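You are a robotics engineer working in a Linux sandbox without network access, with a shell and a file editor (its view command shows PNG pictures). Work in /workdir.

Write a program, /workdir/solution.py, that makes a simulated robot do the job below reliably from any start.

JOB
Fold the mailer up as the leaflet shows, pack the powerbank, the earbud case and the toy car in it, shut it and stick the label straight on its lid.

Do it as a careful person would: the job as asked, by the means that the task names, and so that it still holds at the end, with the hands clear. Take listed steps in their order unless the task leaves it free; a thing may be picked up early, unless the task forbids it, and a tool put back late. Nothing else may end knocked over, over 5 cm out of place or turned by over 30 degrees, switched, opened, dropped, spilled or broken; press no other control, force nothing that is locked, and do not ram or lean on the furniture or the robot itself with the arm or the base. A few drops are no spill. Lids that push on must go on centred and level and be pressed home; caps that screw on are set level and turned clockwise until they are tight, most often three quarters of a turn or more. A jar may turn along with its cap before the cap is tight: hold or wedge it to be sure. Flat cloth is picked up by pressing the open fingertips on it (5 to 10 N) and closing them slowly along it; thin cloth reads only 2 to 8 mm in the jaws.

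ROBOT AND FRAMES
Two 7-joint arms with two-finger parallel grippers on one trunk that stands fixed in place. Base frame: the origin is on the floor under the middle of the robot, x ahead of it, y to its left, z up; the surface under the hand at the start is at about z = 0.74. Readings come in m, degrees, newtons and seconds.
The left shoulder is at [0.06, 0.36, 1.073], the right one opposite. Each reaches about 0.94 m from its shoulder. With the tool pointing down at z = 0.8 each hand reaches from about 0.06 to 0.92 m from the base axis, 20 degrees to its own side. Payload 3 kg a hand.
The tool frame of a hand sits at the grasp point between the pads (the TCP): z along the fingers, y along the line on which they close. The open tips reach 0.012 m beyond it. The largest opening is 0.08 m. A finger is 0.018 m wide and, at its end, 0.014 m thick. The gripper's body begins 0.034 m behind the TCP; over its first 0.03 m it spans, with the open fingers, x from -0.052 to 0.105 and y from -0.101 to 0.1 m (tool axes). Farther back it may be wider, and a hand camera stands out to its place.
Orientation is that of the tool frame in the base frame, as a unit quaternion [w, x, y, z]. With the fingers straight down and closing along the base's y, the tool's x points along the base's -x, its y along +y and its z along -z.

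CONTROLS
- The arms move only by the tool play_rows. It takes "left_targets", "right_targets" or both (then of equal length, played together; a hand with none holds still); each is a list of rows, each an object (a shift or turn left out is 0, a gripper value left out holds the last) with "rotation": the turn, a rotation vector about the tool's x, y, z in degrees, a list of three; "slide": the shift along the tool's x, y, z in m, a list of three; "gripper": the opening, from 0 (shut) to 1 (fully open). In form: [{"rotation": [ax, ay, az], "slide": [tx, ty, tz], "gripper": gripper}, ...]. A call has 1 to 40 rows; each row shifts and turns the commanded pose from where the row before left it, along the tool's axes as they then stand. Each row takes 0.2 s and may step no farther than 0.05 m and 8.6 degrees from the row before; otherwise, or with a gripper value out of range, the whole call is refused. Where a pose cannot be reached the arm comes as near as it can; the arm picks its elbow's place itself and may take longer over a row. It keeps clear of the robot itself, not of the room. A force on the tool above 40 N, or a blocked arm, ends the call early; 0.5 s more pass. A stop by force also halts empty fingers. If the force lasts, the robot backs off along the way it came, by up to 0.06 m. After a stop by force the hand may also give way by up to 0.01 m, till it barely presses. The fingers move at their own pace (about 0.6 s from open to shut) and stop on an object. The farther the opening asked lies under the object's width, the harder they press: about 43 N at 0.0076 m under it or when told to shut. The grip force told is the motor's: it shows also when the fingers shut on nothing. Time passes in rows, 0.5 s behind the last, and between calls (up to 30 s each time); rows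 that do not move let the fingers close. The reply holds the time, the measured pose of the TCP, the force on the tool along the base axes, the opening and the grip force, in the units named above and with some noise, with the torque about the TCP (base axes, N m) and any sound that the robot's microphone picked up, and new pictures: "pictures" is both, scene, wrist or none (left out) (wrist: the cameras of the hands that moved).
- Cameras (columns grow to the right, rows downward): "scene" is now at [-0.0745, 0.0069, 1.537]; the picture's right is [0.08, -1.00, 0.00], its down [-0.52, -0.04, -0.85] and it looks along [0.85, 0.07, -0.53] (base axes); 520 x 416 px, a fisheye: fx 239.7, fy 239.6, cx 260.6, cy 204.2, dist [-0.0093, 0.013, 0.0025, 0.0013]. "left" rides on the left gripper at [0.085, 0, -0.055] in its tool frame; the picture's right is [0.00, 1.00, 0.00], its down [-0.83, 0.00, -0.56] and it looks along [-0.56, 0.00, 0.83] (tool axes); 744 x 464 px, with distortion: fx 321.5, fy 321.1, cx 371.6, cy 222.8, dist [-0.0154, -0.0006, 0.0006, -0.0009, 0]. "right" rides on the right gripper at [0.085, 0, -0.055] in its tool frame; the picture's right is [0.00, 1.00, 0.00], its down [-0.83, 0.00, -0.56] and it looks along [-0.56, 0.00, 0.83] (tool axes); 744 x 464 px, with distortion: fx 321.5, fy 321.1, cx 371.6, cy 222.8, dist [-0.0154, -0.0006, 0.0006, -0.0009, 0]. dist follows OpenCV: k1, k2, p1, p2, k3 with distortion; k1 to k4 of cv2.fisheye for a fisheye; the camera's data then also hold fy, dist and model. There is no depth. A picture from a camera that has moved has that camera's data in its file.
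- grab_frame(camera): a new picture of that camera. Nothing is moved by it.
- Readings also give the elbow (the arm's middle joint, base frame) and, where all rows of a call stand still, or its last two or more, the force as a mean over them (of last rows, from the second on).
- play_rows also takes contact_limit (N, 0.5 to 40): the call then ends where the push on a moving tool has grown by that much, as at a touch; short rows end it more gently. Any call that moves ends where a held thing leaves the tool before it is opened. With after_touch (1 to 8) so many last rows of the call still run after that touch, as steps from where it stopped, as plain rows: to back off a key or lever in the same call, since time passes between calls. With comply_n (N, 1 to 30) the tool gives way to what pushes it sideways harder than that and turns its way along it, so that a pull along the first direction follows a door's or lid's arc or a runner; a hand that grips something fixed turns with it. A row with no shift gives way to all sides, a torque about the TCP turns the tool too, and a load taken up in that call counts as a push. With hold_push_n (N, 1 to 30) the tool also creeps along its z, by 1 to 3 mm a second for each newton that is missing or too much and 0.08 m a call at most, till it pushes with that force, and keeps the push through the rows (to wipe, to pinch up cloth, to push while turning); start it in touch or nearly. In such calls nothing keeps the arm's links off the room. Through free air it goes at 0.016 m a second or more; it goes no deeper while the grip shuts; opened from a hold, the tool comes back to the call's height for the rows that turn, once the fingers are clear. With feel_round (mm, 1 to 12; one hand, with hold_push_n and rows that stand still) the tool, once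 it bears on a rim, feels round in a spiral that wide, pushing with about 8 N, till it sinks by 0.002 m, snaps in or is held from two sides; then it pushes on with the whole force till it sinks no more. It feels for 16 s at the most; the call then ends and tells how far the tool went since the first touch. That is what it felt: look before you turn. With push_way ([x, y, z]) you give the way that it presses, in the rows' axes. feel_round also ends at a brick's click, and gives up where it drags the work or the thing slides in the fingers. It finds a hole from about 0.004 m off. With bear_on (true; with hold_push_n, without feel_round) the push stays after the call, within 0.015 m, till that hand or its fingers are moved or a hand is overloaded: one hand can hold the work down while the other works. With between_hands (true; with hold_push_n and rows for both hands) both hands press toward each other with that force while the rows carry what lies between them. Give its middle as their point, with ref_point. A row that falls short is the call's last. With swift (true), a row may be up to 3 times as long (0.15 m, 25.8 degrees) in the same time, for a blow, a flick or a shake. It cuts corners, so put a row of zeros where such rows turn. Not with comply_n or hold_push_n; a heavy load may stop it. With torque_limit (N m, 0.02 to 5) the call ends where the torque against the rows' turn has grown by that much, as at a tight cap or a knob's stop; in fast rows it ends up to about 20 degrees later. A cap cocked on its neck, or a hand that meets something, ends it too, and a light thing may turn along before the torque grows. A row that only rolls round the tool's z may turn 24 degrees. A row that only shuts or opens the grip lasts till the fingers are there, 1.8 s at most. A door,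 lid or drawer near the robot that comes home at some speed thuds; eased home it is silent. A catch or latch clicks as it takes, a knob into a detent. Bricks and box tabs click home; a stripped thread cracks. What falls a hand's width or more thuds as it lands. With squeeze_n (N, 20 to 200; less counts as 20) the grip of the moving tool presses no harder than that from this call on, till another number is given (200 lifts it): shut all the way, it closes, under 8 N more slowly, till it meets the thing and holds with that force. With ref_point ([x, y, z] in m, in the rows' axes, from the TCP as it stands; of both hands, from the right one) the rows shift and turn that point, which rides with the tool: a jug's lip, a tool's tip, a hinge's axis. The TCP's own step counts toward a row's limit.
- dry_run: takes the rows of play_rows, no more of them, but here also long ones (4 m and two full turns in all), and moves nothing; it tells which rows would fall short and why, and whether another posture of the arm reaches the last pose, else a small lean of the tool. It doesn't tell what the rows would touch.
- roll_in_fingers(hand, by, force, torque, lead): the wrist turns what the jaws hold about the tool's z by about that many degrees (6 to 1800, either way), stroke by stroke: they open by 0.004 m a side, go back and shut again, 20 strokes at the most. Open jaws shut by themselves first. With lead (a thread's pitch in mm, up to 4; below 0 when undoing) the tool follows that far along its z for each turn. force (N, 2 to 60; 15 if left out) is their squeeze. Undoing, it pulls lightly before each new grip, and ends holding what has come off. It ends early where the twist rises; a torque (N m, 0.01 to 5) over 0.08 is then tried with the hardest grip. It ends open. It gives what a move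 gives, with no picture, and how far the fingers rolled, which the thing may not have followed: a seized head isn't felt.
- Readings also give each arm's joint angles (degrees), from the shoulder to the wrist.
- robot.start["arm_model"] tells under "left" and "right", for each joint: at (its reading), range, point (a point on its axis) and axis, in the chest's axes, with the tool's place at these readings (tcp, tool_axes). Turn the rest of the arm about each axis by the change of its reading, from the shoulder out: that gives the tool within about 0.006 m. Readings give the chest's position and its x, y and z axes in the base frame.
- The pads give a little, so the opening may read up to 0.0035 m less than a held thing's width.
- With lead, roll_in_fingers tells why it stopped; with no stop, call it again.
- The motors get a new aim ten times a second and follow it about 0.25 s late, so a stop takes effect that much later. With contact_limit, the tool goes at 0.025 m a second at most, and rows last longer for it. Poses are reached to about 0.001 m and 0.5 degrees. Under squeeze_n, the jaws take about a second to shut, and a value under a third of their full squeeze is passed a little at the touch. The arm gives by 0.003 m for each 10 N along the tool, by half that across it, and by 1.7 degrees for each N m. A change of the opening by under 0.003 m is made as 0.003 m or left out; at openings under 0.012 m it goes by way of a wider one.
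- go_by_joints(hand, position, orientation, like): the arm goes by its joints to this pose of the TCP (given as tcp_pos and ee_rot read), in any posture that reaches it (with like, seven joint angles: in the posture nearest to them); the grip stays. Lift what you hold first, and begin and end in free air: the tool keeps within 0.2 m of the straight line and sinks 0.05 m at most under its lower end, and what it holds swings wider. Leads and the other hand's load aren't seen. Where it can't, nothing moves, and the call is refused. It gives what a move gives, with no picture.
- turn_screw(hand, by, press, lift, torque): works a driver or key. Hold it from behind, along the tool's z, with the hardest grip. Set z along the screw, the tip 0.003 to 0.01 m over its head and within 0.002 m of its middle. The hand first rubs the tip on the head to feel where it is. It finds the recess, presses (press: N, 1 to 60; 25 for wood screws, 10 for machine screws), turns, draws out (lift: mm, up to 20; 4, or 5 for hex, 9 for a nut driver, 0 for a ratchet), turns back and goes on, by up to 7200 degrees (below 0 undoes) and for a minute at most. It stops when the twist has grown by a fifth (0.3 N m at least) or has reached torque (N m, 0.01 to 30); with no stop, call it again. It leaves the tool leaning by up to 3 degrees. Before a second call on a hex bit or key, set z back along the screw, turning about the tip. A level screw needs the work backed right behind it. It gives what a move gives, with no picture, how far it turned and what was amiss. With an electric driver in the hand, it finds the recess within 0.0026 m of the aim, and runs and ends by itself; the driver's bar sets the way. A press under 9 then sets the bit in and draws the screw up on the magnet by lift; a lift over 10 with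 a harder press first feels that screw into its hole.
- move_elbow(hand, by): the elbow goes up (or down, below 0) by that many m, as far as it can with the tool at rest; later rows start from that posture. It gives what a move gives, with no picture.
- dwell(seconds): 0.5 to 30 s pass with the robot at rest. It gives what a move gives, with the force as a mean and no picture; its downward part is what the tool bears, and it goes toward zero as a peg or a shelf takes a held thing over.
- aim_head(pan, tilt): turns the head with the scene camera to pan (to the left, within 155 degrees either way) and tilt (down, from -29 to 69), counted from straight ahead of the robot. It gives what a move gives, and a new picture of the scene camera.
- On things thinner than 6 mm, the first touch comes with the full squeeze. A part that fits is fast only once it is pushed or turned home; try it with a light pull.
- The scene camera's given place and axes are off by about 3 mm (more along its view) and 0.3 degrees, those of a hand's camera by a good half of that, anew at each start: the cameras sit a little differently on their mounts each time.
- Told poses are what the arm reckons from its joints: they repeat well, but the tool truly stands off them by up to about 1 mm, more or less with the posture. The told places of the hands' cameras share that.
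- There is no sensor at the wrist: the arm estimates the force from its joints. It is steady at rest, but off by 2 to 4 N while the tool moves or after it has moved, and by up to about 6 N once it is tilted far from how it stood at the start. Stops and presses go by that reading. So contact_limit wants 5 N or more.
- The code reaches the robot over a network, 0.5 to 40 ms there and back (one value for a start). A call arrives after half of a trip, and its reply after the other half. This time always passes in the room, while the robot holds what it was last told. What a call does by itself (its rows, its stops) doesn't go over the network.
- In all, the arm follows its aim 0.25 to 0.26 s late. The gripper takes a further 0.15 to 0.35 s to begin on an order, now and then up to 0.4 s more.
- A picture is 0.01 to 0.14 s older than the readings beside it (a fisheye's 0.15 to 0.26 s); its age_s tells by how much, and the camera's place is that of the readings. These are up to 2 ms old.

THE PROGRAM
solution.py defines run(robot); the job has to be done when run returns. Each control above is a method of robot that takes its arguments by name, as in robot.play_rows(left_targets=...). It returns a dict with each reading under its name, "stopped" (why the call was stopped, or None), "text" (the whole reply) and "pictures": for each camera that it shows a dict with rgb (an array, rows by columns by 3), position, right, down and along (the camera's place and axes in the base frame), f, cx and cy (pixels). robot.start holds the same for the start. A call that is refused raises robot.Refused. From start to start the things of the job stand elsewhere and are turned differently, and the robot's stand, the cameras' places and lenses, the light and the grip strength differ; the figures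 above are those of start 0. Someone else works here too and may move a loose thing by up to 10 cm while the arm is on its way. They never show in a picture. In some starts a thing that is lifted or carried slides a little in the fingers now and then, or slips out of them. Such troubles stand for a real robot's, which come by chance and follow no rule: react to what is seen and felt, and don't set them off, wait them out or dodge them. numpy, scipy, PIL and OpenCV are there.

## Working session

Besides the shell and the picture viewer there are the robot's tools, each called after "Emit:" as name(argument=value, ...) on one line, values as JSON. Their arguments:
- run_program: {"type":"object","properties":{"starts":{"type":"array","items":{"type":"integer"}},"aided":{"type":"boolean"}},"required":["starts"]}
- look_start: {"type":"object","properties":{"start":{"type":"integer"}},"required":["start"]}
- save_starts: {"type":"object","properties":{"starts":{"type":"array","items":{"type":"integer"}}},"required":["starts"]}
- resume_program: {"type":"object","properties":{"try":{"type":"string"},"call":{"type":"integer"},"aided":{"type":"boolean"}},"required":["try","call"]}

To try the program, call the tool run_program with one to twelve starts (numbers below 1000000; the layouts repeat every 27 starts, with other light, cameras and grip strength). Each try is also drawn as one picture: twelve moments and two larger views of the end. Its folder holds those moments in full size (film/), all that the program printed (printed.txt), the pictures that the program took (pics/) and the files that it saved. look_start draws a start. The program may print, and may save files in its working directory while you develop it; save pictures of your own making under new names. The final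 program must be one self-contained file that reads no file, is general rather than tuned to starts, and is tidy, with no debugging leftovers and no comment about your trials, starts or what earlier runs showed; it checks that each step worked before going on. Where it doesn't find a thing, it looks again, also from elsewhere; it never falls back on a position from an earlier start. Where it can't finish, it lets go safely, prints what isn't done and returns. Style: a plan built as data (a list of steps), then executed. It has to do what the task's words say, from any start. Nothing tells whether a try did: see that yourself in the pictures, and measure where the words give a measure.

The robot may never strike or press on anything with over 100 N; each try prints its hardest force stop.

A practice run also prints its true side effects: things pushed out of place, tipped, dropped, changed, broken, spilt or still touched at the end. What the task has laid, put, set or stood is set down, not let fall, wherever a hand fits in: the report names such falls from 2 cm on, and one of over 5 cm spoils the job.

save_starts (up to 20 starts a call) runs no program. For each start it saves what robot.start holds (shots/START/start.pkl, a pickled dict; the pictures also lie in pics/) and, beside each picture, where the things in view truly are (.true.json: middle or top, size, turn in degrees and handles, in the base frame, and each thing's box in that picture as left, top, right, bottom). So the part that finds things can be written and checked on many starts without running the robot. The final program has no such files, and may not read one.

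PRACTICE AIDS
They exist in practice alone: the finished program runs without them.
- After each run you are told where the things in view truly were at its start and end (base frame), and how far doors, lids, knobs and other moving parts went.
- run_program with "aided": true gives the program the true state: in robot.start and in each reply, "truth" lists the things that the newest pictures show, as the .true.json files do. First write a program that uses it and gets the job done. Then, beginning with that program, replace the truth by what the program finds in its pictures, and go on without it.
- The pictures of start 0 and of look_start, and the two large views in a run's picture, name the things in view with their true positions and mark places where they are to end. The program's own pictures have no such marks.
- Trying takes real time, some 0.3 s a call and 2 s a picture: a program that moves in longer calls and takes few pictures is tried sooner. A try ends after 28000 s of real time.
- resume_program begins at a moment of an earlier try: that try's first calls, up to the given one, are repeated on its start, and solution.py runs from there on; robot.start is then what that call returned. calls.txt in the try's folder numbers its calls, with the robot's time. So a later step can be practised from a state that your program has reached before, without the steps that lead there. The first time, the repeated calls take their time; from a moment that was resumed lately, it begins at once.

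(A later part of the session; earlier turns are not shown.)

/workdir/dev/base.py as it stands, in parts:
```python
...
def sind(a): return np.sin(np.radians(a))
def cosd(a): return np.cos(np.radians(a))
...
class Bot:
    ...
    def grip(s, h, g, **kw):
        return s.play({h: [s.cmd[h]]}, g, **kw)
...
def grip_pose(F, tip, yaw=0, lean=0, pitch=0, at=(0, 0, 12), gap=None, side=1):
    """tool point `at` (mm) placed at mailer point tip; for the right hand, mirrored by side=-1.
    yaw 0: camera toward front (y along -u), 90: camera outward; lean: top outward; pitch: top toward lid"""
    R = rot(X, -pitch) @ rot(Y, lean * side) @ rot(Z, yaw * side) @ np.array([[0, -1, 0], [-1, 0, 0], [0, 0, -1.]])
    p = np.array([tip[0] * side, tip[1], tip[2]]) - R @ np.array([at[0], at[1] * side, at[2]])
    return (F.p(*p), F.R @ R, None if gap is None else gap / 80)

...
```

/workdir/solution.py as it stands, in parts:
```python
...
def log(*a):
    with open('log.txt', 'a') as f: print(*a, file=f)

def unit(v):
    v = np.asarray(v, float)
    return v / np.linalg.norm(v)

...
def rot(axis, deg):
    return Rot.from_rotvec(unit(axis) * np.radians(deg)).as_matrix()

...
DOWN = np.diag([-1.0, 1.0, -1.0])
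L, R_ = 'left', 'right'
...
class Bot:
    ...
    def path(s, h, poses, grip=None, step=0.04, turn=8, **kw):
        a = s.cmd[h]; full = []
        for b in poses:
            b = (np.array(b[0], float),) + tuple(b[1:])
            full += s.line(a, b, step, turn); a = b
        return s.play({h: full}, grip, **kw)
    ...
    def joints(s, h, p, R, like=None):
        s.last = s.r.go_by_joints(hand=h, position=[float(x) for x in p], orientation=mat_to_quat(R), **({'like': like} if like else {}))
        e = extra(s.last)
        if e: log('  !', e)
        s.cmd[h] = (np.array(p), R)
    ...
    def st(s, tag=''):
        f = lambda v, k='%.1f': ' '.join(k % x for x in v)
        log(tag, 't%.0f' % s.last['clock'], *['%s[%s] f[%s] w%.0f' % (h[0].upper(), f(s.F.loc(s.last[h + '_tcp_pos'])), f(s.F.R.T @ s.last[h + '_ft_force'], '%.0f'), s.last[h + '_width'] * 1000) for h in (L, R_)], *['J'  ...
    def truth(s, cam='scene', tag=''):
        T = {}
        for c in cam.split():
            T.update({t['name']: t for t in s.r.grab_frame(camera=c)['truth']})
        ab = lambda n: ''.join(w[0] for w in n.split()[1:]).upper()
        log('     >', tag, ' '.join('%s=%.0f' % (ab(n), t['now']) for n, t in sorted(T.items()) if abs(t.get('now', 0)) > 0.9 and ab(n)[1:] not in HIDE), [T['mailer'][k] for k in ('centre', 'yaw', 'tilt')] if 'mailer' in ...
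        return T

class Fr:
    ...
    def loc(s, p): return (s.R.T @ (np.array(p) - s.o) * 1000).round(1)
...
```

Emit:
resume_program(try="043_start25", call=380, aided=true)

```text
start 25: the program ran to its end; ended at 622 s after 54 calls; force stops 0; side effects: none; picture: runs/044_start25/film.png
truly, at the start (base frame, m): mailer middle [0.426, 0.036, 0.741], turned -91.0 degrees; powerbank middle [0.518, 0.45, 0.75], turned 143.0 degrees; mailer inside top [0.43, 0.036, 0.743], turned -91.0 degrees; earbud case middle [0.543, 0.284, 0.751], turned 46.0 degrees; toy car middle [0.377, 0.463, 0.752], turned 3.0 degrees; label middle [0.57, -0.261, 0.815], turned -58.0 degrees; mailer lid middle [0.605, 0.033, 0.741], turned to -0.0 degrees (shut 90.0, open 0.0); mailer back wall middle [0.516, 0.035, 0.741], turned to -0.0 degrees (shut 90.0, open 0.0); mailer right lid wing middle [0.604, -0.082, 0.741], turned to 0.0 degrees (shut 90.0, open 0.0); mailer right back ear middle [0.513, -0.092, 0.741], turned to 0.0 degrees (shut 90.0, open 0.0); mailer tuck flap middle [0.691, 0.032, 0.741], turned to -0.0 degrees (shut 90.0, open 0.0); mailer left lid wing middle [0.608, 0.148, 0.741], turned to 0.0 degrees (shut 90.0, open 0.0); mailer left back ear middle [0.517, 0.161, 0.741], turned to 0.0 degrees (shut 90.0, open 0.0); mailer right outer wall middle [0.424, -0.099, 0.741], turned to -0.0 degrees (shut 90.0, open 0.0); mailer right wall top middle [0.423, -0.134, 0.741], turned to 0.0 degrees (shut 90.0, open 0.0); label feeder middle [0.604, -0.24, 0.777], turned -58.0 degrees
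truly, at the end (base frame, m): label middle [0.57, -0.261, 0.815], turned -58.0 degrees; mailer left wall top middle [0.463, 0.118, 0.805], turned to 80.7 degrees (shut 90.0, open 0.0); mailer left outer wall middle [0.463, 0.121, 0.773], turned to 89.6 degrees (shut 90.0, open 0.0); mailer left inner wall middle [0.463, 0.114, 0.775], turned to 98.6 degrees (shut 90.0, open 0.0); mailer right wall top middle [0.47, -0.082, 0.805], turned to 80.4 degrees (shut 90.0, open 0.0); label feeder middle [0.604, -0.24, 0.777], turned -58.0 degrees; mailer right outer wall middle [0.47, -0.085, 0.773], turned to 89.6 degrees (shut 90.0, open 0.0); mailer right lid wing middle [0.47, -0.074, 0.779], turned to 89.1 degrees (shut 90.0, open 0.0); mailer right inner wall middle [0.47, -0.078, 0.775], turned to 98.8 degrees (shut 90.0, open 0.0); mailer lid middle [0.467, 0.018, 0.802], turned to 91.1 degrees (shut 90.0, open 0.0); mailer tuck flap middle [0.41, 0.016, 0.772], turned to 88.5 degrees (shut 90.0, open 0.0); mailer front wall middle [0.407, 0.016, 0.773], turned to 89.2 degrees (shut 90.0, open 0.0); mailer back wall middle [0.525, 0.02, 0.773], turned to 91.2 degrees (shut 90.0, open 0.0)
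truly, parts that move: mailer lid turns from 90 (shut) to 0 (open) degrees: -0 at the start, -0.7 to 91.1 on the way, 91.1 at the end; mailer back wall turns from 90 (shut) to 0 (open) degrees: -0 at the start, -0 to 91.2 on the way, 91.2 at the end; mailer right lid wing turns from 90 (shut) to 0 (open) degrees: 0 at the start, -0.2 to 99.4 on the way, 89.1 at the end; mailer right back ear turns from 90 (shut) to 0 (open) degrees: 0 at the start, 0 to 0 on the way, 0 at the end; mailer tuck flap turns from 90 (shut) to 0 (open) degrees: -0 at the start, -0 to 106.7 on the way, 88.5 at the end; mailer left lid wing turns from 90 (shut) to 0 (open) degrees: 0 at the start, 0 to 102.4 on the way, 89.1 at the end; mailer left back ear turns from 90 (shut) to 0 (open) degrees: 0 at the start, 0 to 89.8 on the way, 89.5 at the end; mailer right outer wall turns from 90 (shut) to 0 (open) degrees: -0 at the start, -0 to 90.1 on the way, 89.6 at the end
```

```bash
cd /workdir && ./last 170
```

```text
/workdir/runs/044_start25
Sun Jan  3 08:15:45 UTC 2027
== lower 550.5
     >  LLW=50 RLW=49 [[0.46, 0.019, 0.741], -90.0, 0]
 t564 L[-92.2 41.2 166.8] f[-4 -1 4] w52 R[92.5 42.1 165.5] f[2 2 -0] w52 Jl[-34 28 44 132 69 63 -20] Jr[26 23 -13 130 87 80 -23]
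     >  LLW=101 L=1 RLW=99 TF=46 [[0.46, 0.019, 0.742], -90.0, 0]
 t569 L[-91.7 -29.6 115.1] f[-2 -0 2] w52 R[92.2 -29.9 114.0] f[2 1 3] w52 Jl[-37 26 50 148 96 50 -92] Jr[29 18 -10 147 110 69 -88]
     >  LLW=102 RLW=97 TF=50 [[0.462, 0.02, 0.741], -91.0, 0]
 t571 L[-103.1 -29.3 115.0] f[2 -1 1] w52 R[104.1 -28.4 114.7] f[-1 -0 2] w52 Jl[-38 26 49 149 94 52 -92] Jr[28 18 -10 148 108 70 -88]
     >  LLW=88 RLW=88 [[0.463, 0.019, 0.741], -90.0, 0]
     >  LLW=84 RLW=83 TF=46 [[0.463, 0.018, 0.741], -90.0, 0]
== shut 578.2
     >  LLW=84 RLW=83 [[0.463, 0.018, 0.741], -90.0, 0]
 t590 L[-72.2 80.8 48.9] f[1 -1 2] w0 R[-14.5 -24.8 134.7] f[0 -0 1] w62 Jl[-38 65 50 114 34 51 43] Jr[39 22 4 119 12 52 -54]
     >  BW=91 FW=90 LLW=88 L=48 RLW=88 TF=59 [[0.463, 0.018, 0.741], -90.0, 0]
 t595 L[-72.5 81.5 49.1] f[0 2 3] w0 R[-14.8 -22.7 121.9] f[3 -6 1] w41 Jl[-38 65 50 113 34 51 44] Jr[55 18 -9 133 -20 22 -25]
     >  BW=91 FW=90 LLW=88 L=52 RLW=88 TF=106 [[0.47, 0.018, 0.741], -89.0, 0]
 t598 L[-72.4 81.3 49.2] f[1 1 3] w0 R[-15.1 -31.2 106.5] f[0 -3 2] w41 Jl[-38 65 50 114 34 51 44] Jr[70 20 -24 136 -43 14 -0]
     >  BW=91 FW=90 LLW=88 L=61 RLW=88 TF=106 [[0.47, 0.018, 0.741], -89.0, 0]
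 t600 L[-72.1 81.0 49.1] f[1 0 2] w0 R[-14.5 -37.3 90.2] f[2 -4 4] w41 Jl[-38 65 50 114 34 51 44] Jr[88 27 -41 135 -61 9 22]
     >  BW=91 FW=90 LLW=89 L=71 RLW=89 TF=105 [[0.469, 0.017, 0.741], -89.0, 0]
 t603 L[-72.2 80.7 48.8] f[1 -2 2] w0 R[-14.3 -46.4 84.8] f[2 -0 2] w58 Jl[-38 65 50 114 34 51 43] Jr[66 22 -18 136 -37 13 -5]
     >  BW=91 FW=89 LLW=89 L=76 RLW=89 TF=100 [[0.467, 0.018, 0.741], -88.0, 0]
 t606 L[-145.7 125.7 68.1] f[-0 -2 1] w0 R[-14.9 -45.7 89.9] f[-0 -0 3] w61 Jl[-42 63 48 106 29 62 47] Jr[41 21 6 131 -5 29 -39]
     >  BW=91 FW=89 LLW=89 L=80 RLW=89 TF=98 [[0.467, 0.018, 0.741], -88.0, 0]
 t608 L[-145.8 125.8 68.0] f[-0 -1 1] w0 R[-14.9 -47.6 79.4] f[1 1 4] w61 Jl[-42 64 48 106 29 62 47] Jr[41 23 6 131 -6 27 -38]
     >  BW=91 FW=89 LLW=89 L=88 RLW=89 [[0.467, 0.018, 0.741], -88.0, 0]
 t609 L[-145.7 125.7 68.1] f[-0 -1 1] w0 R[-14.9 -47.4 75.2] f[1 -1 5] w61 Jl[-42 64 48 106 29 62 47] Jr[42 23 6 131 -6 26 -38]
     >  BW=91 FW=89 LLW=89 L=91 RLW=89 [[0.467, 0.018, 0.741], -88.0, 0]
 t610 L[-145.7 125.7 68.1] f[-0 -1 1] w0 R[-14.9 -47.3 75.0] f[2 -1 7] w60 Jl[-42 64 48 106 29 62 47] Jr[42 23 6 131 -6 26 -38]
     >  BW=91 FW=89 LLW=89 L=91 RLW=89 [[0.467, 0.018, 0.741], -88.0, 0]
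 t611 L[-145.8 125.7 68.1] f[-0 -1 1] w0 R[-14.9 -47.5 74.9] f[-1 1 8] w61 Jl[-42 64 48 106 29 62 47] Jr[42 23 6 131 -6 26 -37]
     >  BW=91 FW=89 LLW=89 L=91 RLW=89 [[0.467, 0.018, 0.741], -88.0, 0]
     >  BW=91 FW=89 LLW=89 L=91 RLW=89 [[0.467, 0.018, 0.741], -88.0, 0]
     >  BW=91 FW=89 LLW=89 L=91 RLW=89 TF=88 [[0.467, 0.018, 0.741], -88.0, 0]
     >  BW=91 FW=89 L=91 RLW=89 TF=88 
dict_values([{'name': 'label', 'centre': [0.57, -0.261, 0.815], 'size': [0.062, 0.086, 0.0], 'yaw': -58.0, 'tilt': 0, 'foot_top_z': [0.814, 0.816]}, {'name': 'mailer left
```

View /workdir/runs/044_start25/film.png

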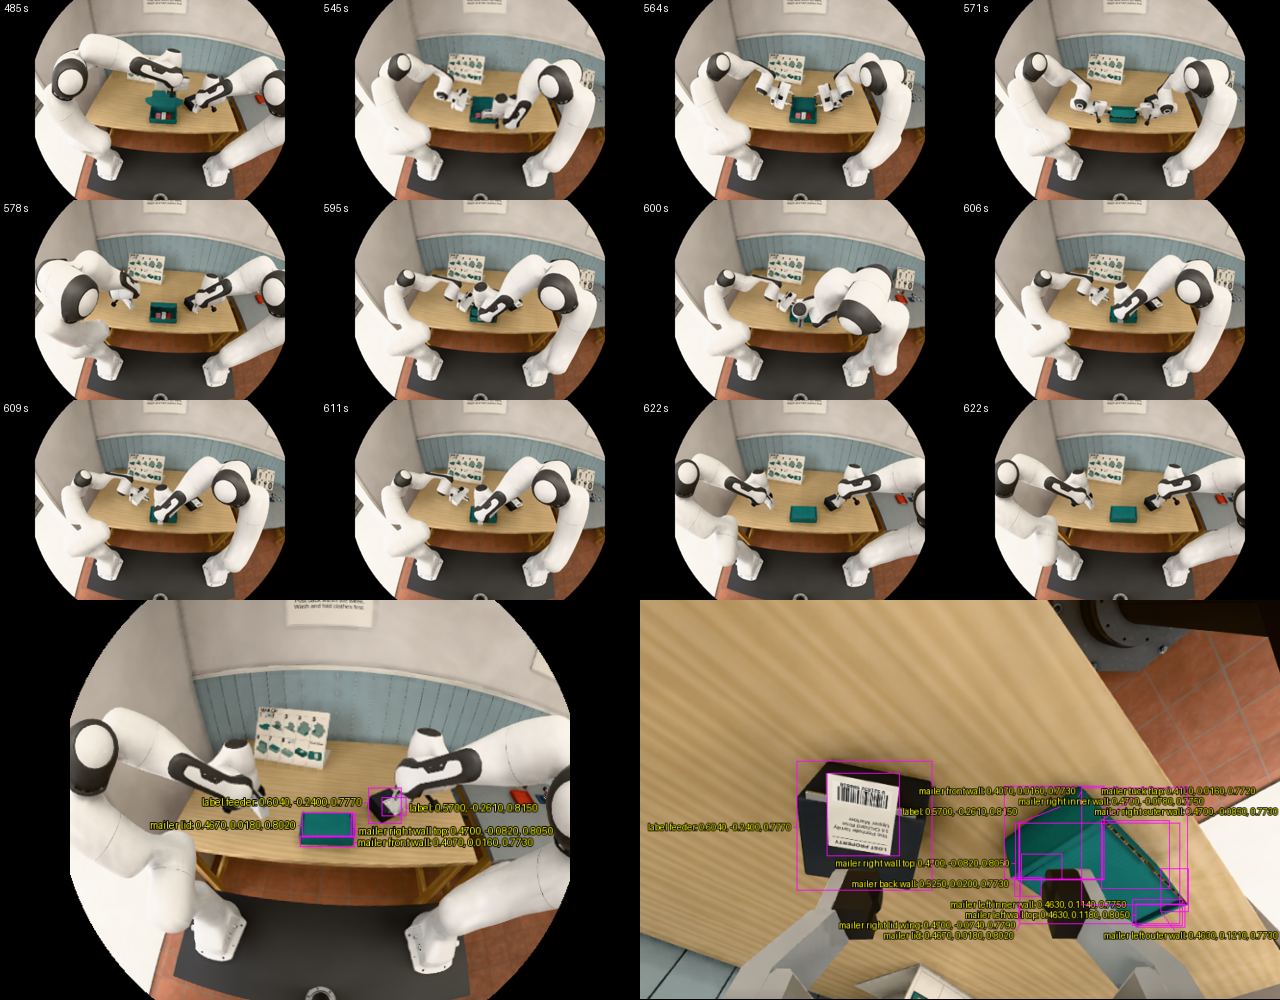

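```bash
cd /workdir && tail -3 runs/044_start25/calls.txt; tail -1 runs/044_start25/log.txt | tr '}' '\n' | grep -iv "wall\|ear\|wing" | cut -c1-400
```

```text
432 622.0 s grab_frame
433 622.0 s grab_frame
434 622.0 s grab_frame
dict_values([{'name': 'label', 'centre': [0.57, -0.261, 0.815], 'size': [0.062, 0.086, 0.0], 'yaw': -58.0, 'tilt': 0, 'foot_top_z': [0.814, 0.816]
, {'name': 'label feeder', 'centre': [0.604, -0.24, 0.777], 'size': [0.12, 0.118, 0.075], 'yaw': -58.0, 'tilt': 0, 'foot_top_z': [0.74, 0.815]
, {'name': 'mailer lid', 'centre': [0.467, 0.018, 0.802], 'moves': 'turns', 'axis': [0.03, -1.0, 0.0], 'pivot': [0.524, 0.02, 0.804], 'now': 91.1, 'shut_open': [90.0, 0.0]
, {'name': 'mailer tuck flap', 'centre': [0.41, 0.016, 0.772], 'handles': [[0.41, 0.016, 0.752]], 'moves': 'turns', 'axis': [0.03, -1.0, 0.0], 'pivot': [0.41, 0.016, 0.8], 'now': 88.5, 'shut_open': [90.0, 0.0]
])
```

```bash
cd /workdir && cat >> dev/fold.py <<'E'

def cam_pose(eye, at, up):
    """tool pose whose hand camera sits at eye and looks at `at`; up = world direction of tool +x (roughly)"""
    a = unit(np.array(at) - eye); x = unit(np.array(up) - a * (a @ up)); C = np.stack([x, np.cross(a, x), a], 1)
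    R = C @ rot(Y, 34)
    return np.array(eye) - R @ [.085, 0, -.055], R

def see_feeder(b):
    t = b.truth('scene right')['label']; F = Fr(t['centre'], t['yaw'])
    b.path(L, [([.45, .5, 1.0], DOWN)])
    b.joints(R_, [.5, -.3, 1.02], DOWN, [0, -15, 0, 130, 0, 65, 0])
    for eye, at, up in (((0, 0, 230), (0, 0, 75), -Y), ((0, -190, 200), (0, -20, 60), Z), ((-200, -30, 170), (0, -30, 70), Z)):
        p, R = cam_pose(F.p(*eye), F.p(*at), F.R @ (up if up[2] == 0 else np.array([0, -1, 0]) if eye[0] else -Y))
        log(F.loc(p)); b.joints(R_, p, R); b.st(); b.truth('right')
E
dev/mk "see_feeder"; sed -i 's/b.F = frame(T\[.mailer.\]) if .mailer. in T else b.F/b.F = frame(T["mailer"]) if "mailer" in T else b.F or Fr((.467,.018),-88)/' solution.py dev/mk; sed -i 's/T\["mailer"\]) if "mailer"/T['"'mailer'"']) if '"'mailer'"'/' dev/mk; tail -8 dev/mk
```

```text
def run(robot):
    b = Bot(robot)
    for n in """$1""".split(';'):
        log('==', n, b.last['clock'])
        T = b.truth('scene left right'); b.F = frame(T['mailer']) if 'mailer' in T else b.F or Fr((.467,.018),-88)
        try: eval(n if '(' in n else n + '(b)')
        except Abort: log(b.last['left_joint angles'], b.last['right_joint angles']); return
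X
```

Emit:
resume_program(try="044_start25", call=430, aided=true)

```text
start 25: the program ran to its end; ended at 634 s after 13 calls; force stops 0; side effects: post box lid is still touched; post box right roll is still touched; picture: runs/045_start25/film.png
truly, at the start (base frame, m): mailer middle [0.426, 0.036, 0.741], turned -91.0 degrees; powerbank middle [0.518, 0.45, 0.75], turned 143.0 degrees; mailer inside top [0.43, 0.036, 0.743], turned -91.0 degrees; earbud case middle [0.543, 0.284, 0.751], turned 46.0 degrees; toy car middle [0.377, 0.463, 0.752], turned 3.0 degrees; label middle [0.57, -0.261, 0.815], turned -58.0 degrees; mailer lid middle [0.605, 0.033, 0.741], turned to -0.0 degrees (shut 90.0, open 0.0); mailer back wall middle [0.516, 0.035, 0.741], turned to -0.0 degrees (shut 90.0, open 0.0); mailer right lid wing middle [0.604, -0.082, 0.741], turned to 0.0 degrees (shut 90.0, open 0.0); mailer right back ear middle [0.513, -0.092, 0.741], turned to 0.0 degrees (shut 90.0, open 0.0); mailer tuck flap middle [0.691, 0.032, 0.741], turned to -0.0 degrees (shut 90.0, open 0.0); mailer left lid wing middle [0.608, 0.148, 0.741], turned to 0.0 degrees (shut 90.0, open 0.0); mailer left back ear middle [0.517, 0.161, 0.741], turned to 0.0 degrees (shut 90.0, open 0.0); mailer right outer wall middle [0.424, -0.099, 0.741], turned to -0.0 degrees (shut 90.0, open 0.0); mailer right wall top middle [0.423, -0.134, 0.741], turned to 0.0 degrees (shut 90.0, open 0.0); label feeder middle [0.604, -0.24, 0.777], turned -58.0 degrees
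truly, at the end (base frame, m): label middle [0.57, -0.261, 0.815], turned -58.0 degrees; mailer right wall top middle [0.507, -0.084, 0.804], turned to 94.9 degrees (shut 90.0, open 0.0); mailer right outer wall middle [0.508, -0.088, 0.773], turned to 89.6 degrees (shut 90.0, open 0.0); mailer right inner wall middle [0.507, -0.081, 0.773], turned to 85.5 degrees (shut 90.0, open 0.0); label feeder middle [0.604, -0.24, 0.777], turned -58.0 degrees; mailer lid middle [0.497, 0.015, 0.802], turned to 91.1 degrees (shut 90.0, open 0.0); mailer back wall middle [0.555, 0.021, 0.773], turned to 91.2 degrees (shut 90.0, open 0.0); mailer tuck flap middle [0.441, 0.009, 0.772], turned to 88.5 degrees (shut 90.0, open 0.0); mailer front wall middle [0.438, 0.009, 0.773], turned to 89.2 degrees (shut 90.0, open 0.0); mailer left wall top middle [0.487, 0.115, 0.805], turned to 80.7 degrees (shut 90.0, open 0.0); mailer left inner wall middle [0.487, 0.111, 0.775], turned to 98.6 degrees (shut 90.0, open 0.0); mailer left outer wall middle [0.487, 0.118, 0.773], turned to 89.6 degrees (shut 90.0, open 0.0)
truly, parts that move: mailer lid turns from 90 (shut) to 0 (open) degrees: -0 at the start, -0 to 91.1 on the way, 91.1 at the end; mailer back wall turns from 90 (shut) to 0 (open) degrees: -0 at the start, -0 to 91.2 on the way, 91.2 at the end; mailer right lid wing turns from 90 (shut) to 0 (open) degrees: 0 at the start, 0 to 99.3 on the way, 89.1 at the end; mailer right back ear turns from 90 (shut) to 0 (open) degrees: 0 at the start, 0 to 0 on the way, 0 at the end; mailer tuck flap turns from 90 (shut) to 0 (open) degrees: -0 at the start, -0 to 106.7 on the way, 88.5 at the end; mailer left lid wing turns from 90 (shut) to 0 (open) degrees: 0 at the start, 0 to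 102.4 on the way, 89.1 at the end; mailer left back ear turns from 90 (shut) to 0 (open) degrees: 0 at the start, 0 to 0 on the way, 0 at the end; mailer right outer wall turns from 90 (shut) to 0 (open) degrees: -0 at the start, -0 to 89.6 on the way, 89.6 at the end
```

```bash
cd /workdir && ./last 170; ls runs/045*/pics | tail -20
```

```text
/workdir/runs/045_start25
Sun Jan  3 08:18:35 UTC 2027
== see_feeder 621.9
     >  BW=91 FW=89 LLW=89 L=91 RLW=89 TF=88 [[0.467, 0.018, 0.741], -88.0, 0]
     >  BW=91 FW=89 L=91 RLW=89 TF=88 
[  0.   39.7 136.9]
 t628 L[-482.4 0.9 258.0] f[2 0 -0] w0 R[262.0 128.1 137.2] f[0 -1 -3] w61 Jl[-139 33 120 147 -34 56 6] Jr[19 35 -4 96 -7 82 -14]
     >  BW=91 FW=89 L=91 RLW=89 TF=88 [[0.467, 0.018, 0.741], -88.0, 0]
[ -0.  -92.9 171.5]
 t631 L[-482.1 1.1 257.9] f[2 1 -0] w0 R[328.6 13.0 171.7] f[-1 0 -0] w61 Jl[-139 33 120 147 -34 56 6] Jr[-2 -6 11 158 31 15 -52]
     >  BW=91 FW=89 L=91 TF=88 [[0.467, 0.018, 0.741], -88.0, 0]
[-116.7    9.7  128.4]
 t634 L[-482.4 0.6 258.5] f[1 1 -0] w0 R[172.8 42.7 136.1] f[-0 -7 19] w61 Jl[-139 33 120 147 -34 56 6] Jr[52 38 -13 104 -35 91 42]
     >  BW=91 FW=89 L=91 TF=88 
492_scene.json
492_scene.png
493_left.json
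493_left.png
494_right.json
494_right.png
495_scene.json
495_scene.png
496_right.json
496_right.png
500_right.json
500_right.png
502_right.json
502_right.png
504_right.json
504_right.png
```

```bash
cd /workdir && python3 - <<'E'
import cv2,numpy as np
d='runs/045_start25/pics/'
b=[cv2.resize(cv2.imread(d+f'{n}_right.png')[90:380,222:522],None,fx=1.8,fy=1.8,interpolation=cv2.INTER_CUBIC) for n in (500,502,504)]
B=np.hstack(b); cv2.imwrite('v/a.png',np.vstack([B,(255*(B/255)**.5).astype(np.uint8)]))
E
```

```text
(no output)
```

View /workdir/v/a.png

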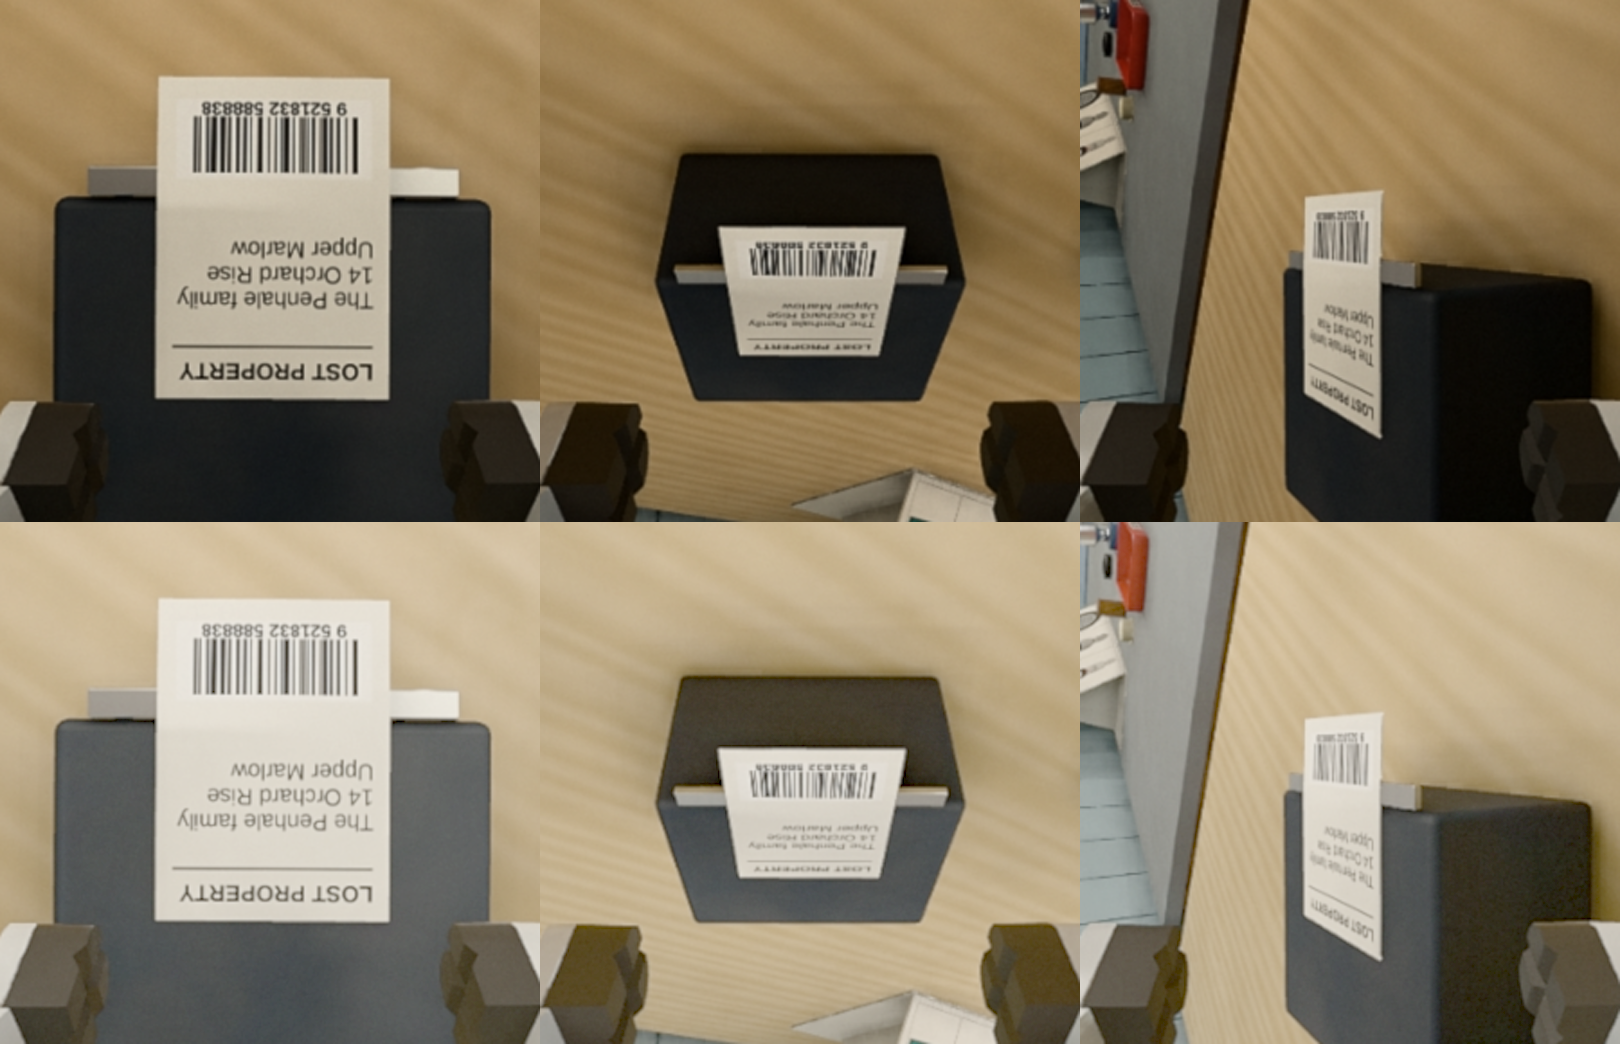

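```bash
cd /workdir && cat >> dev/fold.py <<'E'

def pick_label(b, p=45):
    t = b.truth('scene right')['label']; F = Fr(t['centre'], t['yaw'])
    G = lambda v, w, gap: grip_pose(F, (0, v, w), 90, 0, p - 90, gap=gap)
    b.joints(L, [.5, .3, 1.02], DOWN, [0, -15, 0, 130, 0, 65, 0])
    b.joints(L, *cam_pose(F.p(-330, 0, 230), F.p(0, -20, 110), F.R @ -X))
    b.path(R_, [G(-60, 140, 30)]); b.st(); b.path(R_, [G(-55, 78, 30)], step=.02); b.path(R_, [G(-28, 78, 30)], step=.005); b.st(); look = lambda: log(b.truth('left').get('label')); look()
    b.grip(R_, 0); b.st(); look()
    for v, w in ((-27, 90), (-22, 110), (-10, 140), (0, 190)):
        b.path(R_, [G(v, w, 0)], step=.003); b.st(); look()
    b.truth('right scene')
E
dev/mk "pick_label"
```

```text
(no output)
```

Emit:
resume_program(try="044_start25", call=430, aided=true)

```text
start 25: the program ran to its end; ended at 647 s after 23 calls; force stops 0; side effects: post label is still touched; picture: runs/046_start25/film.png
truly, at the start (base frame, m): mailer middle [0.426, 0.036, 0.741], turned -91.0 degrees; powerbank middle [0.518, 0.45, 0.75], turned 143.0 degrees; mailer inside top [0.43, 0.036, 0.743], turned -91.0 degrees; earbud case middle [0.543, 0.284, 0.751], turned 46.0 degrees; toy car middle [0.377, 0.463, 0.752], turned 3.0 degrees; label middle [0.57, -0.261, 0.815], turned -58.0 degrees; mailer lid middle [0.605, 0.033, 0.741], turned to -0.0 degrees (shut 90.0, open 0.0); mailer back wall middle [0.516, 0.035, 0.741], turned to -0.0 degrees (shut 90.0, open 0.0); mailer right lid wing middle [0.604, -0.082, 0.741], turned to 0.0 degrees (shut 90.0, open 0.0); mailer right back ear middle [0.513, -0.092, 0.741], turned to 0.0 degrees (shut 90.0, open 0.0); mailer tuck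 flap middle [0.691, 0.032, 0.741], turned to -0.0 degrees (shut 90.0, open 0.0); mailer left lid wing middle [0.608, 0.148, 0.741], turned to 0.0 degrees (shut 90.0, open 0.0); mailer left back ear middle [0.517, 0.161, 0.741], turned to 0.0 degrees (shut 90.0, open 0.0); mailer right outer wall middle [0.424, -0.099, 0.741], turned to -0.0 degrees (shut 90.0, open 0.0); mailer right wall top middle [0.423, -0.134, 0.741], turned to 0.0 degrees (shut 90.0, open 0.0); label feeder middle [0.604, -0.24, 0.777], turned -58.0 degrees
truly, at the end (base frame, m): label middle [0.584, -0.252, 0.908], turned -59.0 degrees; label feeder middle [0.604, -0.24, 0.777], turned -58.0 degrees; mailer right wall top middle [0.47, -0.082, 0.805], turned to 80.4 degrees (shut 90.0, open 0.0); mailer lid middle [0.467, 0.018, 0.802], turned to 91.1 degrees (shut 90.0, open 0.0); mailer right lid wing middle [0.47, -0.074, 0.779], turned to 89.1 degrees (shut 90.0, open 0.0); mailer right inner wall middle [0.47, -0.078, 0.775], turned to 98.8 degrees (shut 90.0, open 0.0); mailer right outer wall middle [0.47, -0.085, 0.773], turned to 89.6 degrees (shut 90.0, open 0.0); mailer front wall middle [0.407, 0.016, 0.773], turned to 89.2 degrees (shut 90.0, open 0.0); mailer back wall middle [0.525, 0.02, 0.773], turned to 91.2 degrees (shut 90.0, open 0.0); mailer left wall top middle [0.463, 0.118, 0.805], turned to 80.7 degrees (shut 90.0, open 0.0); mailer left inner wall middle [0.463, 0.114, 0.775], turned to 98.6 degrees (shut 90.0, open 0.0)
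truly, parts that move: mailer lid turns from 90 (shut) to 0 (open) degrees: -0 at the start, -0 to 91.1 on the way, 91.1 at the end; mailer back wall turns from 90 (shut) to 0 (open) degrees: -0 at the start, -0 to 91.2 on the way, 91.2 at the end; mailer right lid wing turns from 90 (shut) to 0 (open) degrees: 0 at the start, 0 to 89.1 on the way, 89.1 at the end; mailer right back ear turns from 90 (shut) to 0 (open) degrees: 0 at the start, 0 to 0 on the way, 0 at the end; mailer tuck flap turns from 90 (shut) to 0 (open) degrees: -0 at the start, -0 to 88.5 on the way, 88.5 at the end; mailer left lid wing turns from 90 (shut) to 0 (open) degrees: 0 at the start, 0 to 89.1 on the way, 89.1 at the end; mailer left back ear turns from 90 (shut) to 0 (open) degrees: 0 at the start, 0 to 0 on the way, 0 at the end; mailer right outer wall turns from 90 (shut) to 0 (open) degrees: -0 at the start, -0 to 89.6 on the way, 89.6 at the end
```

```bash
cd /workdir && ./last 170; cat > sheet <<'E'
#!/usr/bin/env python3
# ./sheet cam [n_last] [x0 x1 y0 y1] [scale] [cols] [run]
import sys,glob,cv2,numpy as np,os
a=sys.argv[1:]; d=sorted(glob.glob('/workdir/runs/'+os.environ.get('RUN','')+'*'))[-1]
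fs=sorted(glob.glob(d+f'/pics/*_{a[0]}.png'),key=lambda f:int(os.path.basename(f).split('_')[0]))[-int(a[1]):]
x0,x1,y0,y1=map(int,a[2:6]) if len(a)>2 else (0,9999,0,9999); sc=float(a[6]) if len(a)>6 else 1; cols=int(a[7]) if len(a)>7 else 3
ims=[cv2.putText(cv2.resize(cv2.imread(f)[y0:y1,x0:x1],None,fx=sc,fy=sc,interpolation=cv2.INTER_CUBIC),os.path.basename(f),(3,14),0,.5,(0,0,255)) for f in fs]; ims+=[ims[0]*0]*(-len(ims)%cols)
cv2.imwrite('/workdir/v/a.png',np.vstack([np.hstack(ims[i:i+cols]) for i in range(0,len(ims),cols)]))
E
chmod +x sheet; ./sheet left 6 252 492 110 330 2
```

```text
/workdir/runs/046_start25
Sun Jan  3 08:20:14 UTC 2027
== pick_label 621.9
     >  BW=91 FW=89 LLW=89 L=91 RLW=89 TF=88 
     >  BW=91 FW=89 L=91 RLW=89 TF=88 
 t633 L[83.2 -20.4 235.1] f[-0 -0 -0] w0 R[316.6 33.4 148.8] f[2 1 1] w30 Jl[36 6 16 135 67 11 -67] Jr[87 -61 -107 148 -132 18 -34]
 t636 L[83.5 -20.5 235.0] f[-0 -0 -0] w0 R[301.2 60.3 85.9] f[1 0 1] w30 Jl[36 6 16 135 67 11 -67] Jr[96 -72 -115 141 -141 24 -32]
     >  BW=91 FW=89 L=91 RLW=89 TF=88 
{'name': 'label', 'centre': [0.57, -0.261, 0.815], 'size': [0.062, 0.086, 0.0], 'yaw': -58.0, 'tilt': 0, 'foot_top_z': [0.814, 0.816]}
 t637 L[83.3 -20.5 235.1] f[-0 -0 -0] w0 R[299.9 62.2 92.1] f[1 5 14] w2 Jl[36 6 16 135 67 11 -67] Jr[96 -72 -114 141 -141 24 -32]
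     >  BW=91 FW=89 L=91 RLW=89 TF=88 
{'name': 'label', 'centre': [0.572, -0.26, 0.824], 'size': [0.062, 0.086, 0.0], 'yaw': -58.0, 'tilt': 0, 'foot_top_z': [0.815, 0.833]}
 t639 L[83.4 -20.4 235.0] f[-0 0 -0] w0 R[300.8 61.4 98.4] f[1 -0 -1] w0 Jl[36 6 16 135 67 11 -67] Jr[96 -70 -113 141 -138 23 -33]
     >  BW=91 FW=89 L=91 RLW=89 TF=88 
{'name': 'label', 'centre': [0.57, -0.261, 0.827], 'size': [0.062, 0.086, 0.0], 'yaw': -58.0, 'tilt': 8, 'foot_top_z': [0.815, 0.84]}
 t641 L[83.5 -20.4 235.0] f[-0 0 -0] w0 R[297.9 65.2 118.3] f[1 -0 1] w0 Jl[36 6 16 135 67 11 -67] Jr[96 -68 -111 142 -135 23 -33]
     >  BW=91 FW=89 L=91 RLW=89 TF=88 
{'name': 'label', 'centre': [0.572, -0.259, 0.837], 'size': [0.062, 0.086, 0.0], 'yaw': -59.0, 'tilt': 30, 'foot_top_z': [0.815, 0.86]}
 t643 L[83.5 -20.4 235.0] f[-0 0 -0] w0 R[291.9 75.8 149.0] f[2 -1 -0] w0 Jl[36 6 16 135 67 11 -67] Jr[96 -64 -107 142 -128 22 -34]
     >  BW=91 FW=89 L=91 RLW=89 TF=88 
{'name': 'label', 'centre': [0.576, -0.257, 0.858], 'size': [0.062, 0.086, 0.0], 'yaw': -59.0, 'tilt': 50, 'foot_top_z': [0.826, 0.89]}
 t647 L[83.4 -20.3 235.0] f[-0 0 -1] w0 R[287.3 84.5 199.4] f[1 0 -1] w0 Jl[36 6 16 135 67 11 -67] Jr[94 -57 -101 142 -116 19 -38]
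     >  BW=91 FW=89 L=91 RLW=89 TF=88 
{'name': 'label', 'centre': [0.584, -0.252, 0.908], 'size': [0.062, 0.086, 0.0], 'yaw': -59.0, 'tilt': 50, 'foot_top_z': [0.876, 0.941]}
     >  BW=91 FW=89 L=91 RLW=89 
```

View /workdir/v/a.png

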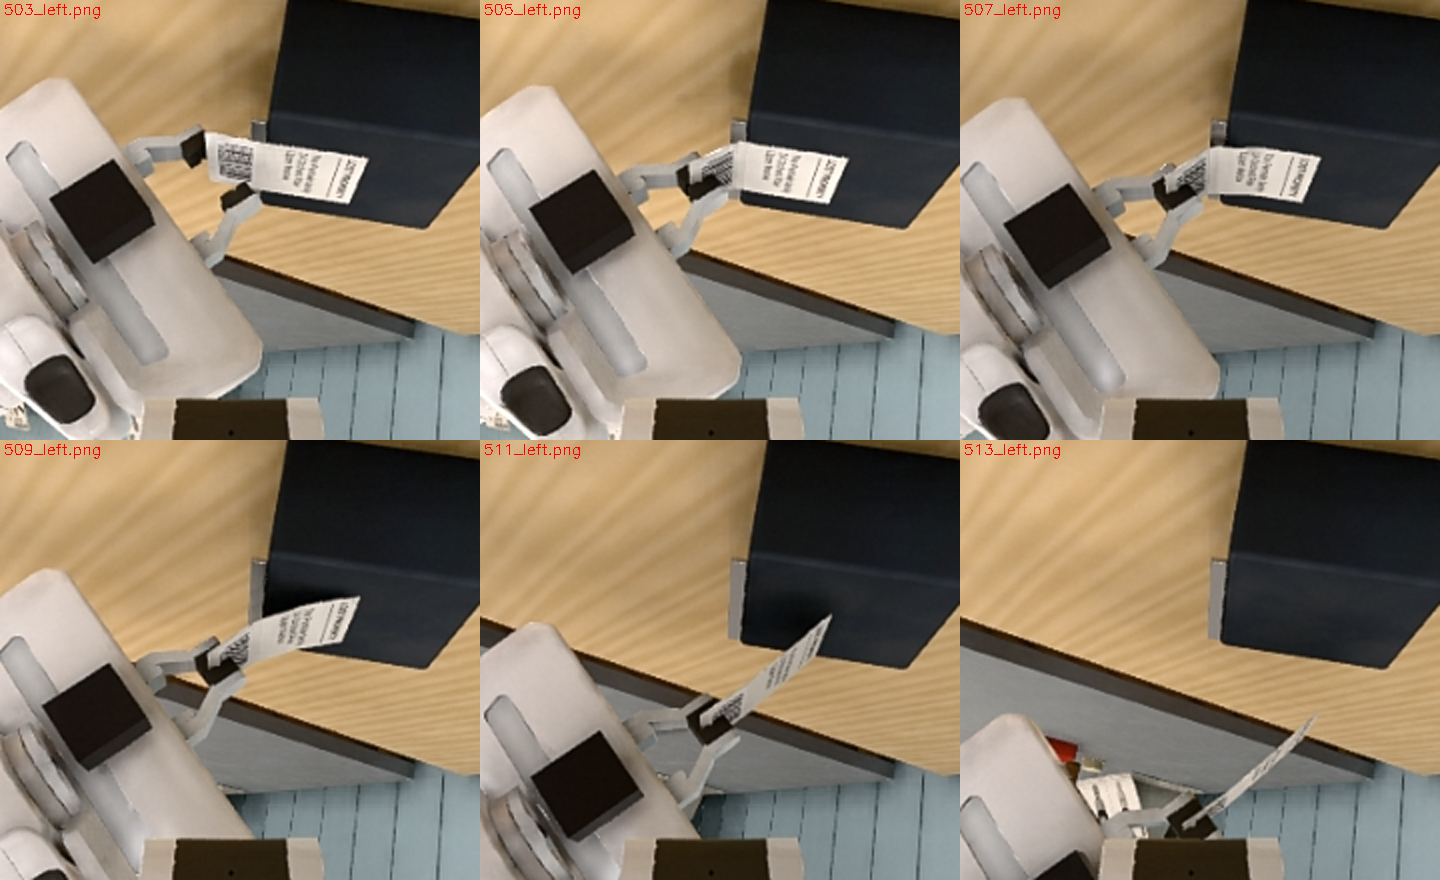

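```bash
cd /workdir && tail -4 runs/046*/calls.txt; cat >> dev/fold.py <<'E'

def lay_label(b, p=45, free=70.6):
    F = b.F = Fr((.467, .018), -88)
    G = lambda v, w, gap=0, p=p: grip_pose(F, (0, v, w), 90, 0, p - 90, (0, gap / 2, 12), gap=gap)
    look = lambda: log(b.truth('left').get('label'))
    b.path(L, [cam_pose(F.p(-300, 0, 190), F.p(0, 0, 80), F.R @ -X)])
    def A(c):
        d = free - 2.3 * ((48 - c) / 38) ** 2
        return G(44 - d * cosd(c), 64.5 + d * sind(c))
    b.path(R_, [G(-1, 190), G(-1, 130)], step=.02); b.st(); look()
    for c in (48, 30, 9):
        b.path(R_, [A(x) for x in np.linspace(c + 15, c, 6) if x < 51], step=.003); b.st(); look()
    b.path(R_, [G(-23.3, 76, g) for g in (8, 14, 20, 20, 20)]); b.st(); look()
    for v, w in ((-30, 79), (-40, 80), (-60, 82), (-70, 110)):
        b.path(R_, [G(v, w, 20)], step=.002); b.st(); look()
E
dev/mk "lay_label"
```

```text
450 647.4 s play_rows
451 647.4 s grab_frame
452 647.4 s grab_frame
453 647.5 s grab_frame
```

Emit:
resume_program(try="046_start25", call=450, aided=true)

```text
start 25: the program ran to its end; ended at 674 s after 22 calls; force stops 0; side effects: none; picture: runs/047_start25/film.png
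truly, at the start (base frame, m): mailer middle [0.426, 0.036, 0.741], turned -91.0 degrees; powerbank middle [0.518, 0.45, 0.75], turned 143.0 degrees; mailer inside top [0.43, 0.036, 0.743], turned -91.0 degrees; earbud case middle [0.543, 0.284, 0.751], turned 46.0 degrees; toy car middle [0.377, 0.463, 0.752], turned 3.0 degrees; label middle [0.57, -0.261, 0.815], turned -58.0 degrees; mailer lid middle [0.605, 0.033, 0.741], turned to -0.0 degrees (shut 90.0, open 0.0); mailer back wall middle [0.516, 0.035, 0.741], turned to -0.0 degrees (shut 90.0, open 0.0); mailer right lid wing middle [0.604, -0.082, 0.741], turned to 0.0 degrees (shut 90.0, open 0.0); mailer right back ear middle [0.513, -0.092, 0.741], turned to 0.0 degrees (shut 90.0, open 0.0); mailer tuck flap middle [0.691, 0.032, 0.741], turned to -0.0 degrees (shut 90.0, open 0.0); mailer left lid wing middle [0.608, 0.148, 0.741], turned to 0.0 degrees (shut 90.0, open 0.0); mailer left back ear middle [0.517, 0.161, 0.741], turned to 0.0 degrees (shut 90.0, open 0.0); mailer right outer wall middle [0.424, -0.099, 0.741], turned to -0.0 degrees (shut 90.0, open 0.0); mailer right wall top middle [0.423, -0.134, 0.741], turned to 0.0 degrees (shut 90.0, open 0.0); label feeder middle [0.604, -0.24, 0.777], turned -58.0 degrees
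truly, at the end (base frame, m): mailer middle [0.451, 0.016, 0.741], turned -90.0 degrees; label middle [0.454, 0.015, 0.804], turned -90.0 degrees; mailer lid middle [0.452, 0.016, 0.802], turned to 91.1 degrees (shut 90.0, open 0.0); mailer front wall middle [0.392, 0.016, 0.773], turned to 89.2 degrees (shut 90.0, open 0.0); mailer tuck flap middle [0.395, 0.016, 0.772], turned to 88.4 degrees (shut 90.0, open 0.0); mailer right wall top middle [0.451, -0.084, 0.805], turned to 80.4 degrees (shut 90.0, open 0.0); mailer left wall top middle [0.452, 0.116, 0.805], turned to 80.7 degrees (shut 90.0, open 0.0); mailer right lid wing middle [0.452, -0.076, 0.779], turned to 89.0 degrees (shut 90.0, open 0.0); mailer right inner wall middle [0.451, -0.08, 0.775], turned to 98.8 degrees (shut 90.0, open 0.0); mailer left inner wall middle [0.452, 0.113, 0.775], turned to 98.6 degrees (shut 90.0, open 0.0); mailer back wall middle [0.51, 0.016, 0.773], turned to 91.1 degrees (shut 90.0, open 0.0); mailer left outer wall middle [0.452, 0.12, 0.773], turned to 89.6 degrees (shut 90.0, open 0.0); label feeder middle [0.604, -0.24, 0.777], turned -58.0 degrees
truly, parts that move: mailer lid turns from 90 (shut) to 0 (open) degrees: -0 at the start, -0 to 91.1 on the way, 91.1 at the end; mailer back wall turns from 90 (shut) to 0 (open) degrees: -0 at the start, -0 to 91.2 on the way, 91.1 at the end; mailer right lid wing turns from 90 (shut) to 0 (open) degrees: 0 at the start, 0 to 89.1 on the way, 89 at the end; mailer right back ear turns from 90 (shut) to 0 (open) degrees: 0 at the start, 0 to 0 on the way, 0 at the end; mailer tuck flap turns from 90 (shut) to 0 (open) degrees: -0 at the start, -0 to 88.5 on the way, 88.4 at the end; mailer left lid wing turns from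 90 (shut) to 0 (open) degrees: 0 at the start, 0 to 89.1 on the way, 89.1 at the end; mailer left back ear turns from 90 (shut) to 0 (open) degrees: 0 at the start, 0 to 0 on the way, 0 at the end; mailer right outer wall turns from 90 (shut) to 0 (open) degrees: -0 at the start, -0 to 89.6 on the way, 89.6 at the end
```

```bash
cd /workdir && ./last 170 | grep -v "  >"; ./sheet left 9 272 472 140 300 2.5
```

```text
/workdir/runs/047_start25
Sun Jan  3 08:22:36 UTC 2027
== lay_label 647.4
 t655 L[-198.2 -0.3 195.4] f[2 -0 0] w0 R[0.6 -10.0 138.4] f[1 -1 1] w0 Jl[15 -8 -4 152 57 42 -123] Jr[152 -58 -101 138 -120 76 29]
{'name': 'label', 'centre': [0.484, 0.018, 0.847], 'size': [0.062, 0.086, 0.0], 'yaw': -88.0, 'tilt': 50, 'foot_top_z': [0.815, 0.88]}
 t656 L[-198.2 -0.2 195.4] f[2 -0 0] w0 R[0.7 -12.4 124.2] f[1 -1 1] w0 Jl[15 -8 -4 152 57 42 -123] Jr[154 -59 -103 138 -122 76 30]
{'name': 'label', 'centre': [0.485, 0.018, 0.836], 'size': [0.062, 0.086, 0.0], 'yaw': -88.0, 'tilt': 44, 'foot_top_z': [0.806, 0.866]}
 t659 L[-198.2 -0.2 195.4] f[2 -0 0] w0 R[0.4 -25.8 107.5] f[2 0 -0] w0 Jl[15 -8 -4 152 57 42 -123] Jr[155 -59 -105 139 -123 77 33]
{'name': 'label', 'centre': [0.477, 0.018, 0.827], 'size': [0.062, 0.086, 0.0], 'yaw': -88.0, 'tilt': 29, 'foot_top_z': [0.806, 0.849]}
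 t663 L[-198.2 -0.2 195.4] f[2 -1 0] w0 R[1.2 -32.1 82.8] f[2 -1 0] w0 Jl[15 -8 -4 152 57 42 -123] Jr[158 -61 -108 139 -126 78 35]
{'name': 'label', 'centre': [0.473, 0.017, 0.814], 'size': [0.062, 0.086, 0.0], 'yaw': -88.0, 'tilt': 2, 'foot_top_z': [0.803, 0.824]}
 t664 L[-198.2 -0.2 195.4] f[2 -1 0] w0 R[0.9 -24.5 90.6] f[2 -0 -0] w20 Jl[15 -8 -4 152 57 42 -123] Jr[157 -61 -107 138 -125 77 34]
{'name': 'label', 'centre': [0.473, 0.017, 0.815], 'size': [0.062, 0.086, 0.0], 'yaw': -88.0, 'tilt': 1, 'foot_top_z': [0.804, 0.825]}
 t666 L[-198.2 -0.2 195.3] f[2 -1 0] w0 R[0.9 -31.2 93.4] f[2 1 -1] w20 Jl[15 -8 -4 152 57 42 -123] Jr[156 -60 -106 139 -125 78 34]
{'name': 'label', 'centre': [0.468, 0.016, 0.816], 'size': [0.062, 0.086, 0.0], 'yaw': -89.0, 'tilt': 23, 'foot_top_z': [0.804, 0.828]}
 t667 L[-198.2 -0.3 195.4] f[2 -1 0] w0 R[0.7 -41.2 94.5] f[1 1 -1] w20 Jl[15 -8 -4 152 57 42 -123] Jr[157 -60 -106 140 -124 79 35]
{'name': 'label', 'centre': [0.458, 0.015, 0.817], 'size': [0.062, 0.086, 0.0], 'yaw': -90.0, 'tilt': 24, 'foot_top_z': [0.804, 0.829]}
 t670 L[-198.2 -0.2 195.4] f[2 -1 0] w0 R[1.0 -62.0 95.6] f[2 0 0] w20 Jl[15 -8 -4 152 57 42 -123] Jr[157 -60 -105 142 -123 80 37]
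{'name': 'label', 'centre': [0.454, 0.015, 0.804], 'size': [0.062, 0.086, 0.0], 'yaw': -90.0, 'tilt': 2, 'foot_top_z': [0.802, 0.806]}
 t674 L[-198.2 -0.2 195.3] f[2 -0 1] w0 R[0.8 -73.2 123.0] f[1 0 -0] w20 Jl[15 -8 -4 152 57 42 -123] Jr[155 -58 -100 144 -120 82 36]
{'name': 'label', 'centre': [0.454, 0.015, 0.804], 'size': [0.062, 0.086, 0.0], 'yaw': -90.0, 'tilt': 2, 'foot_top_z': [0.802, 0.806]}
```

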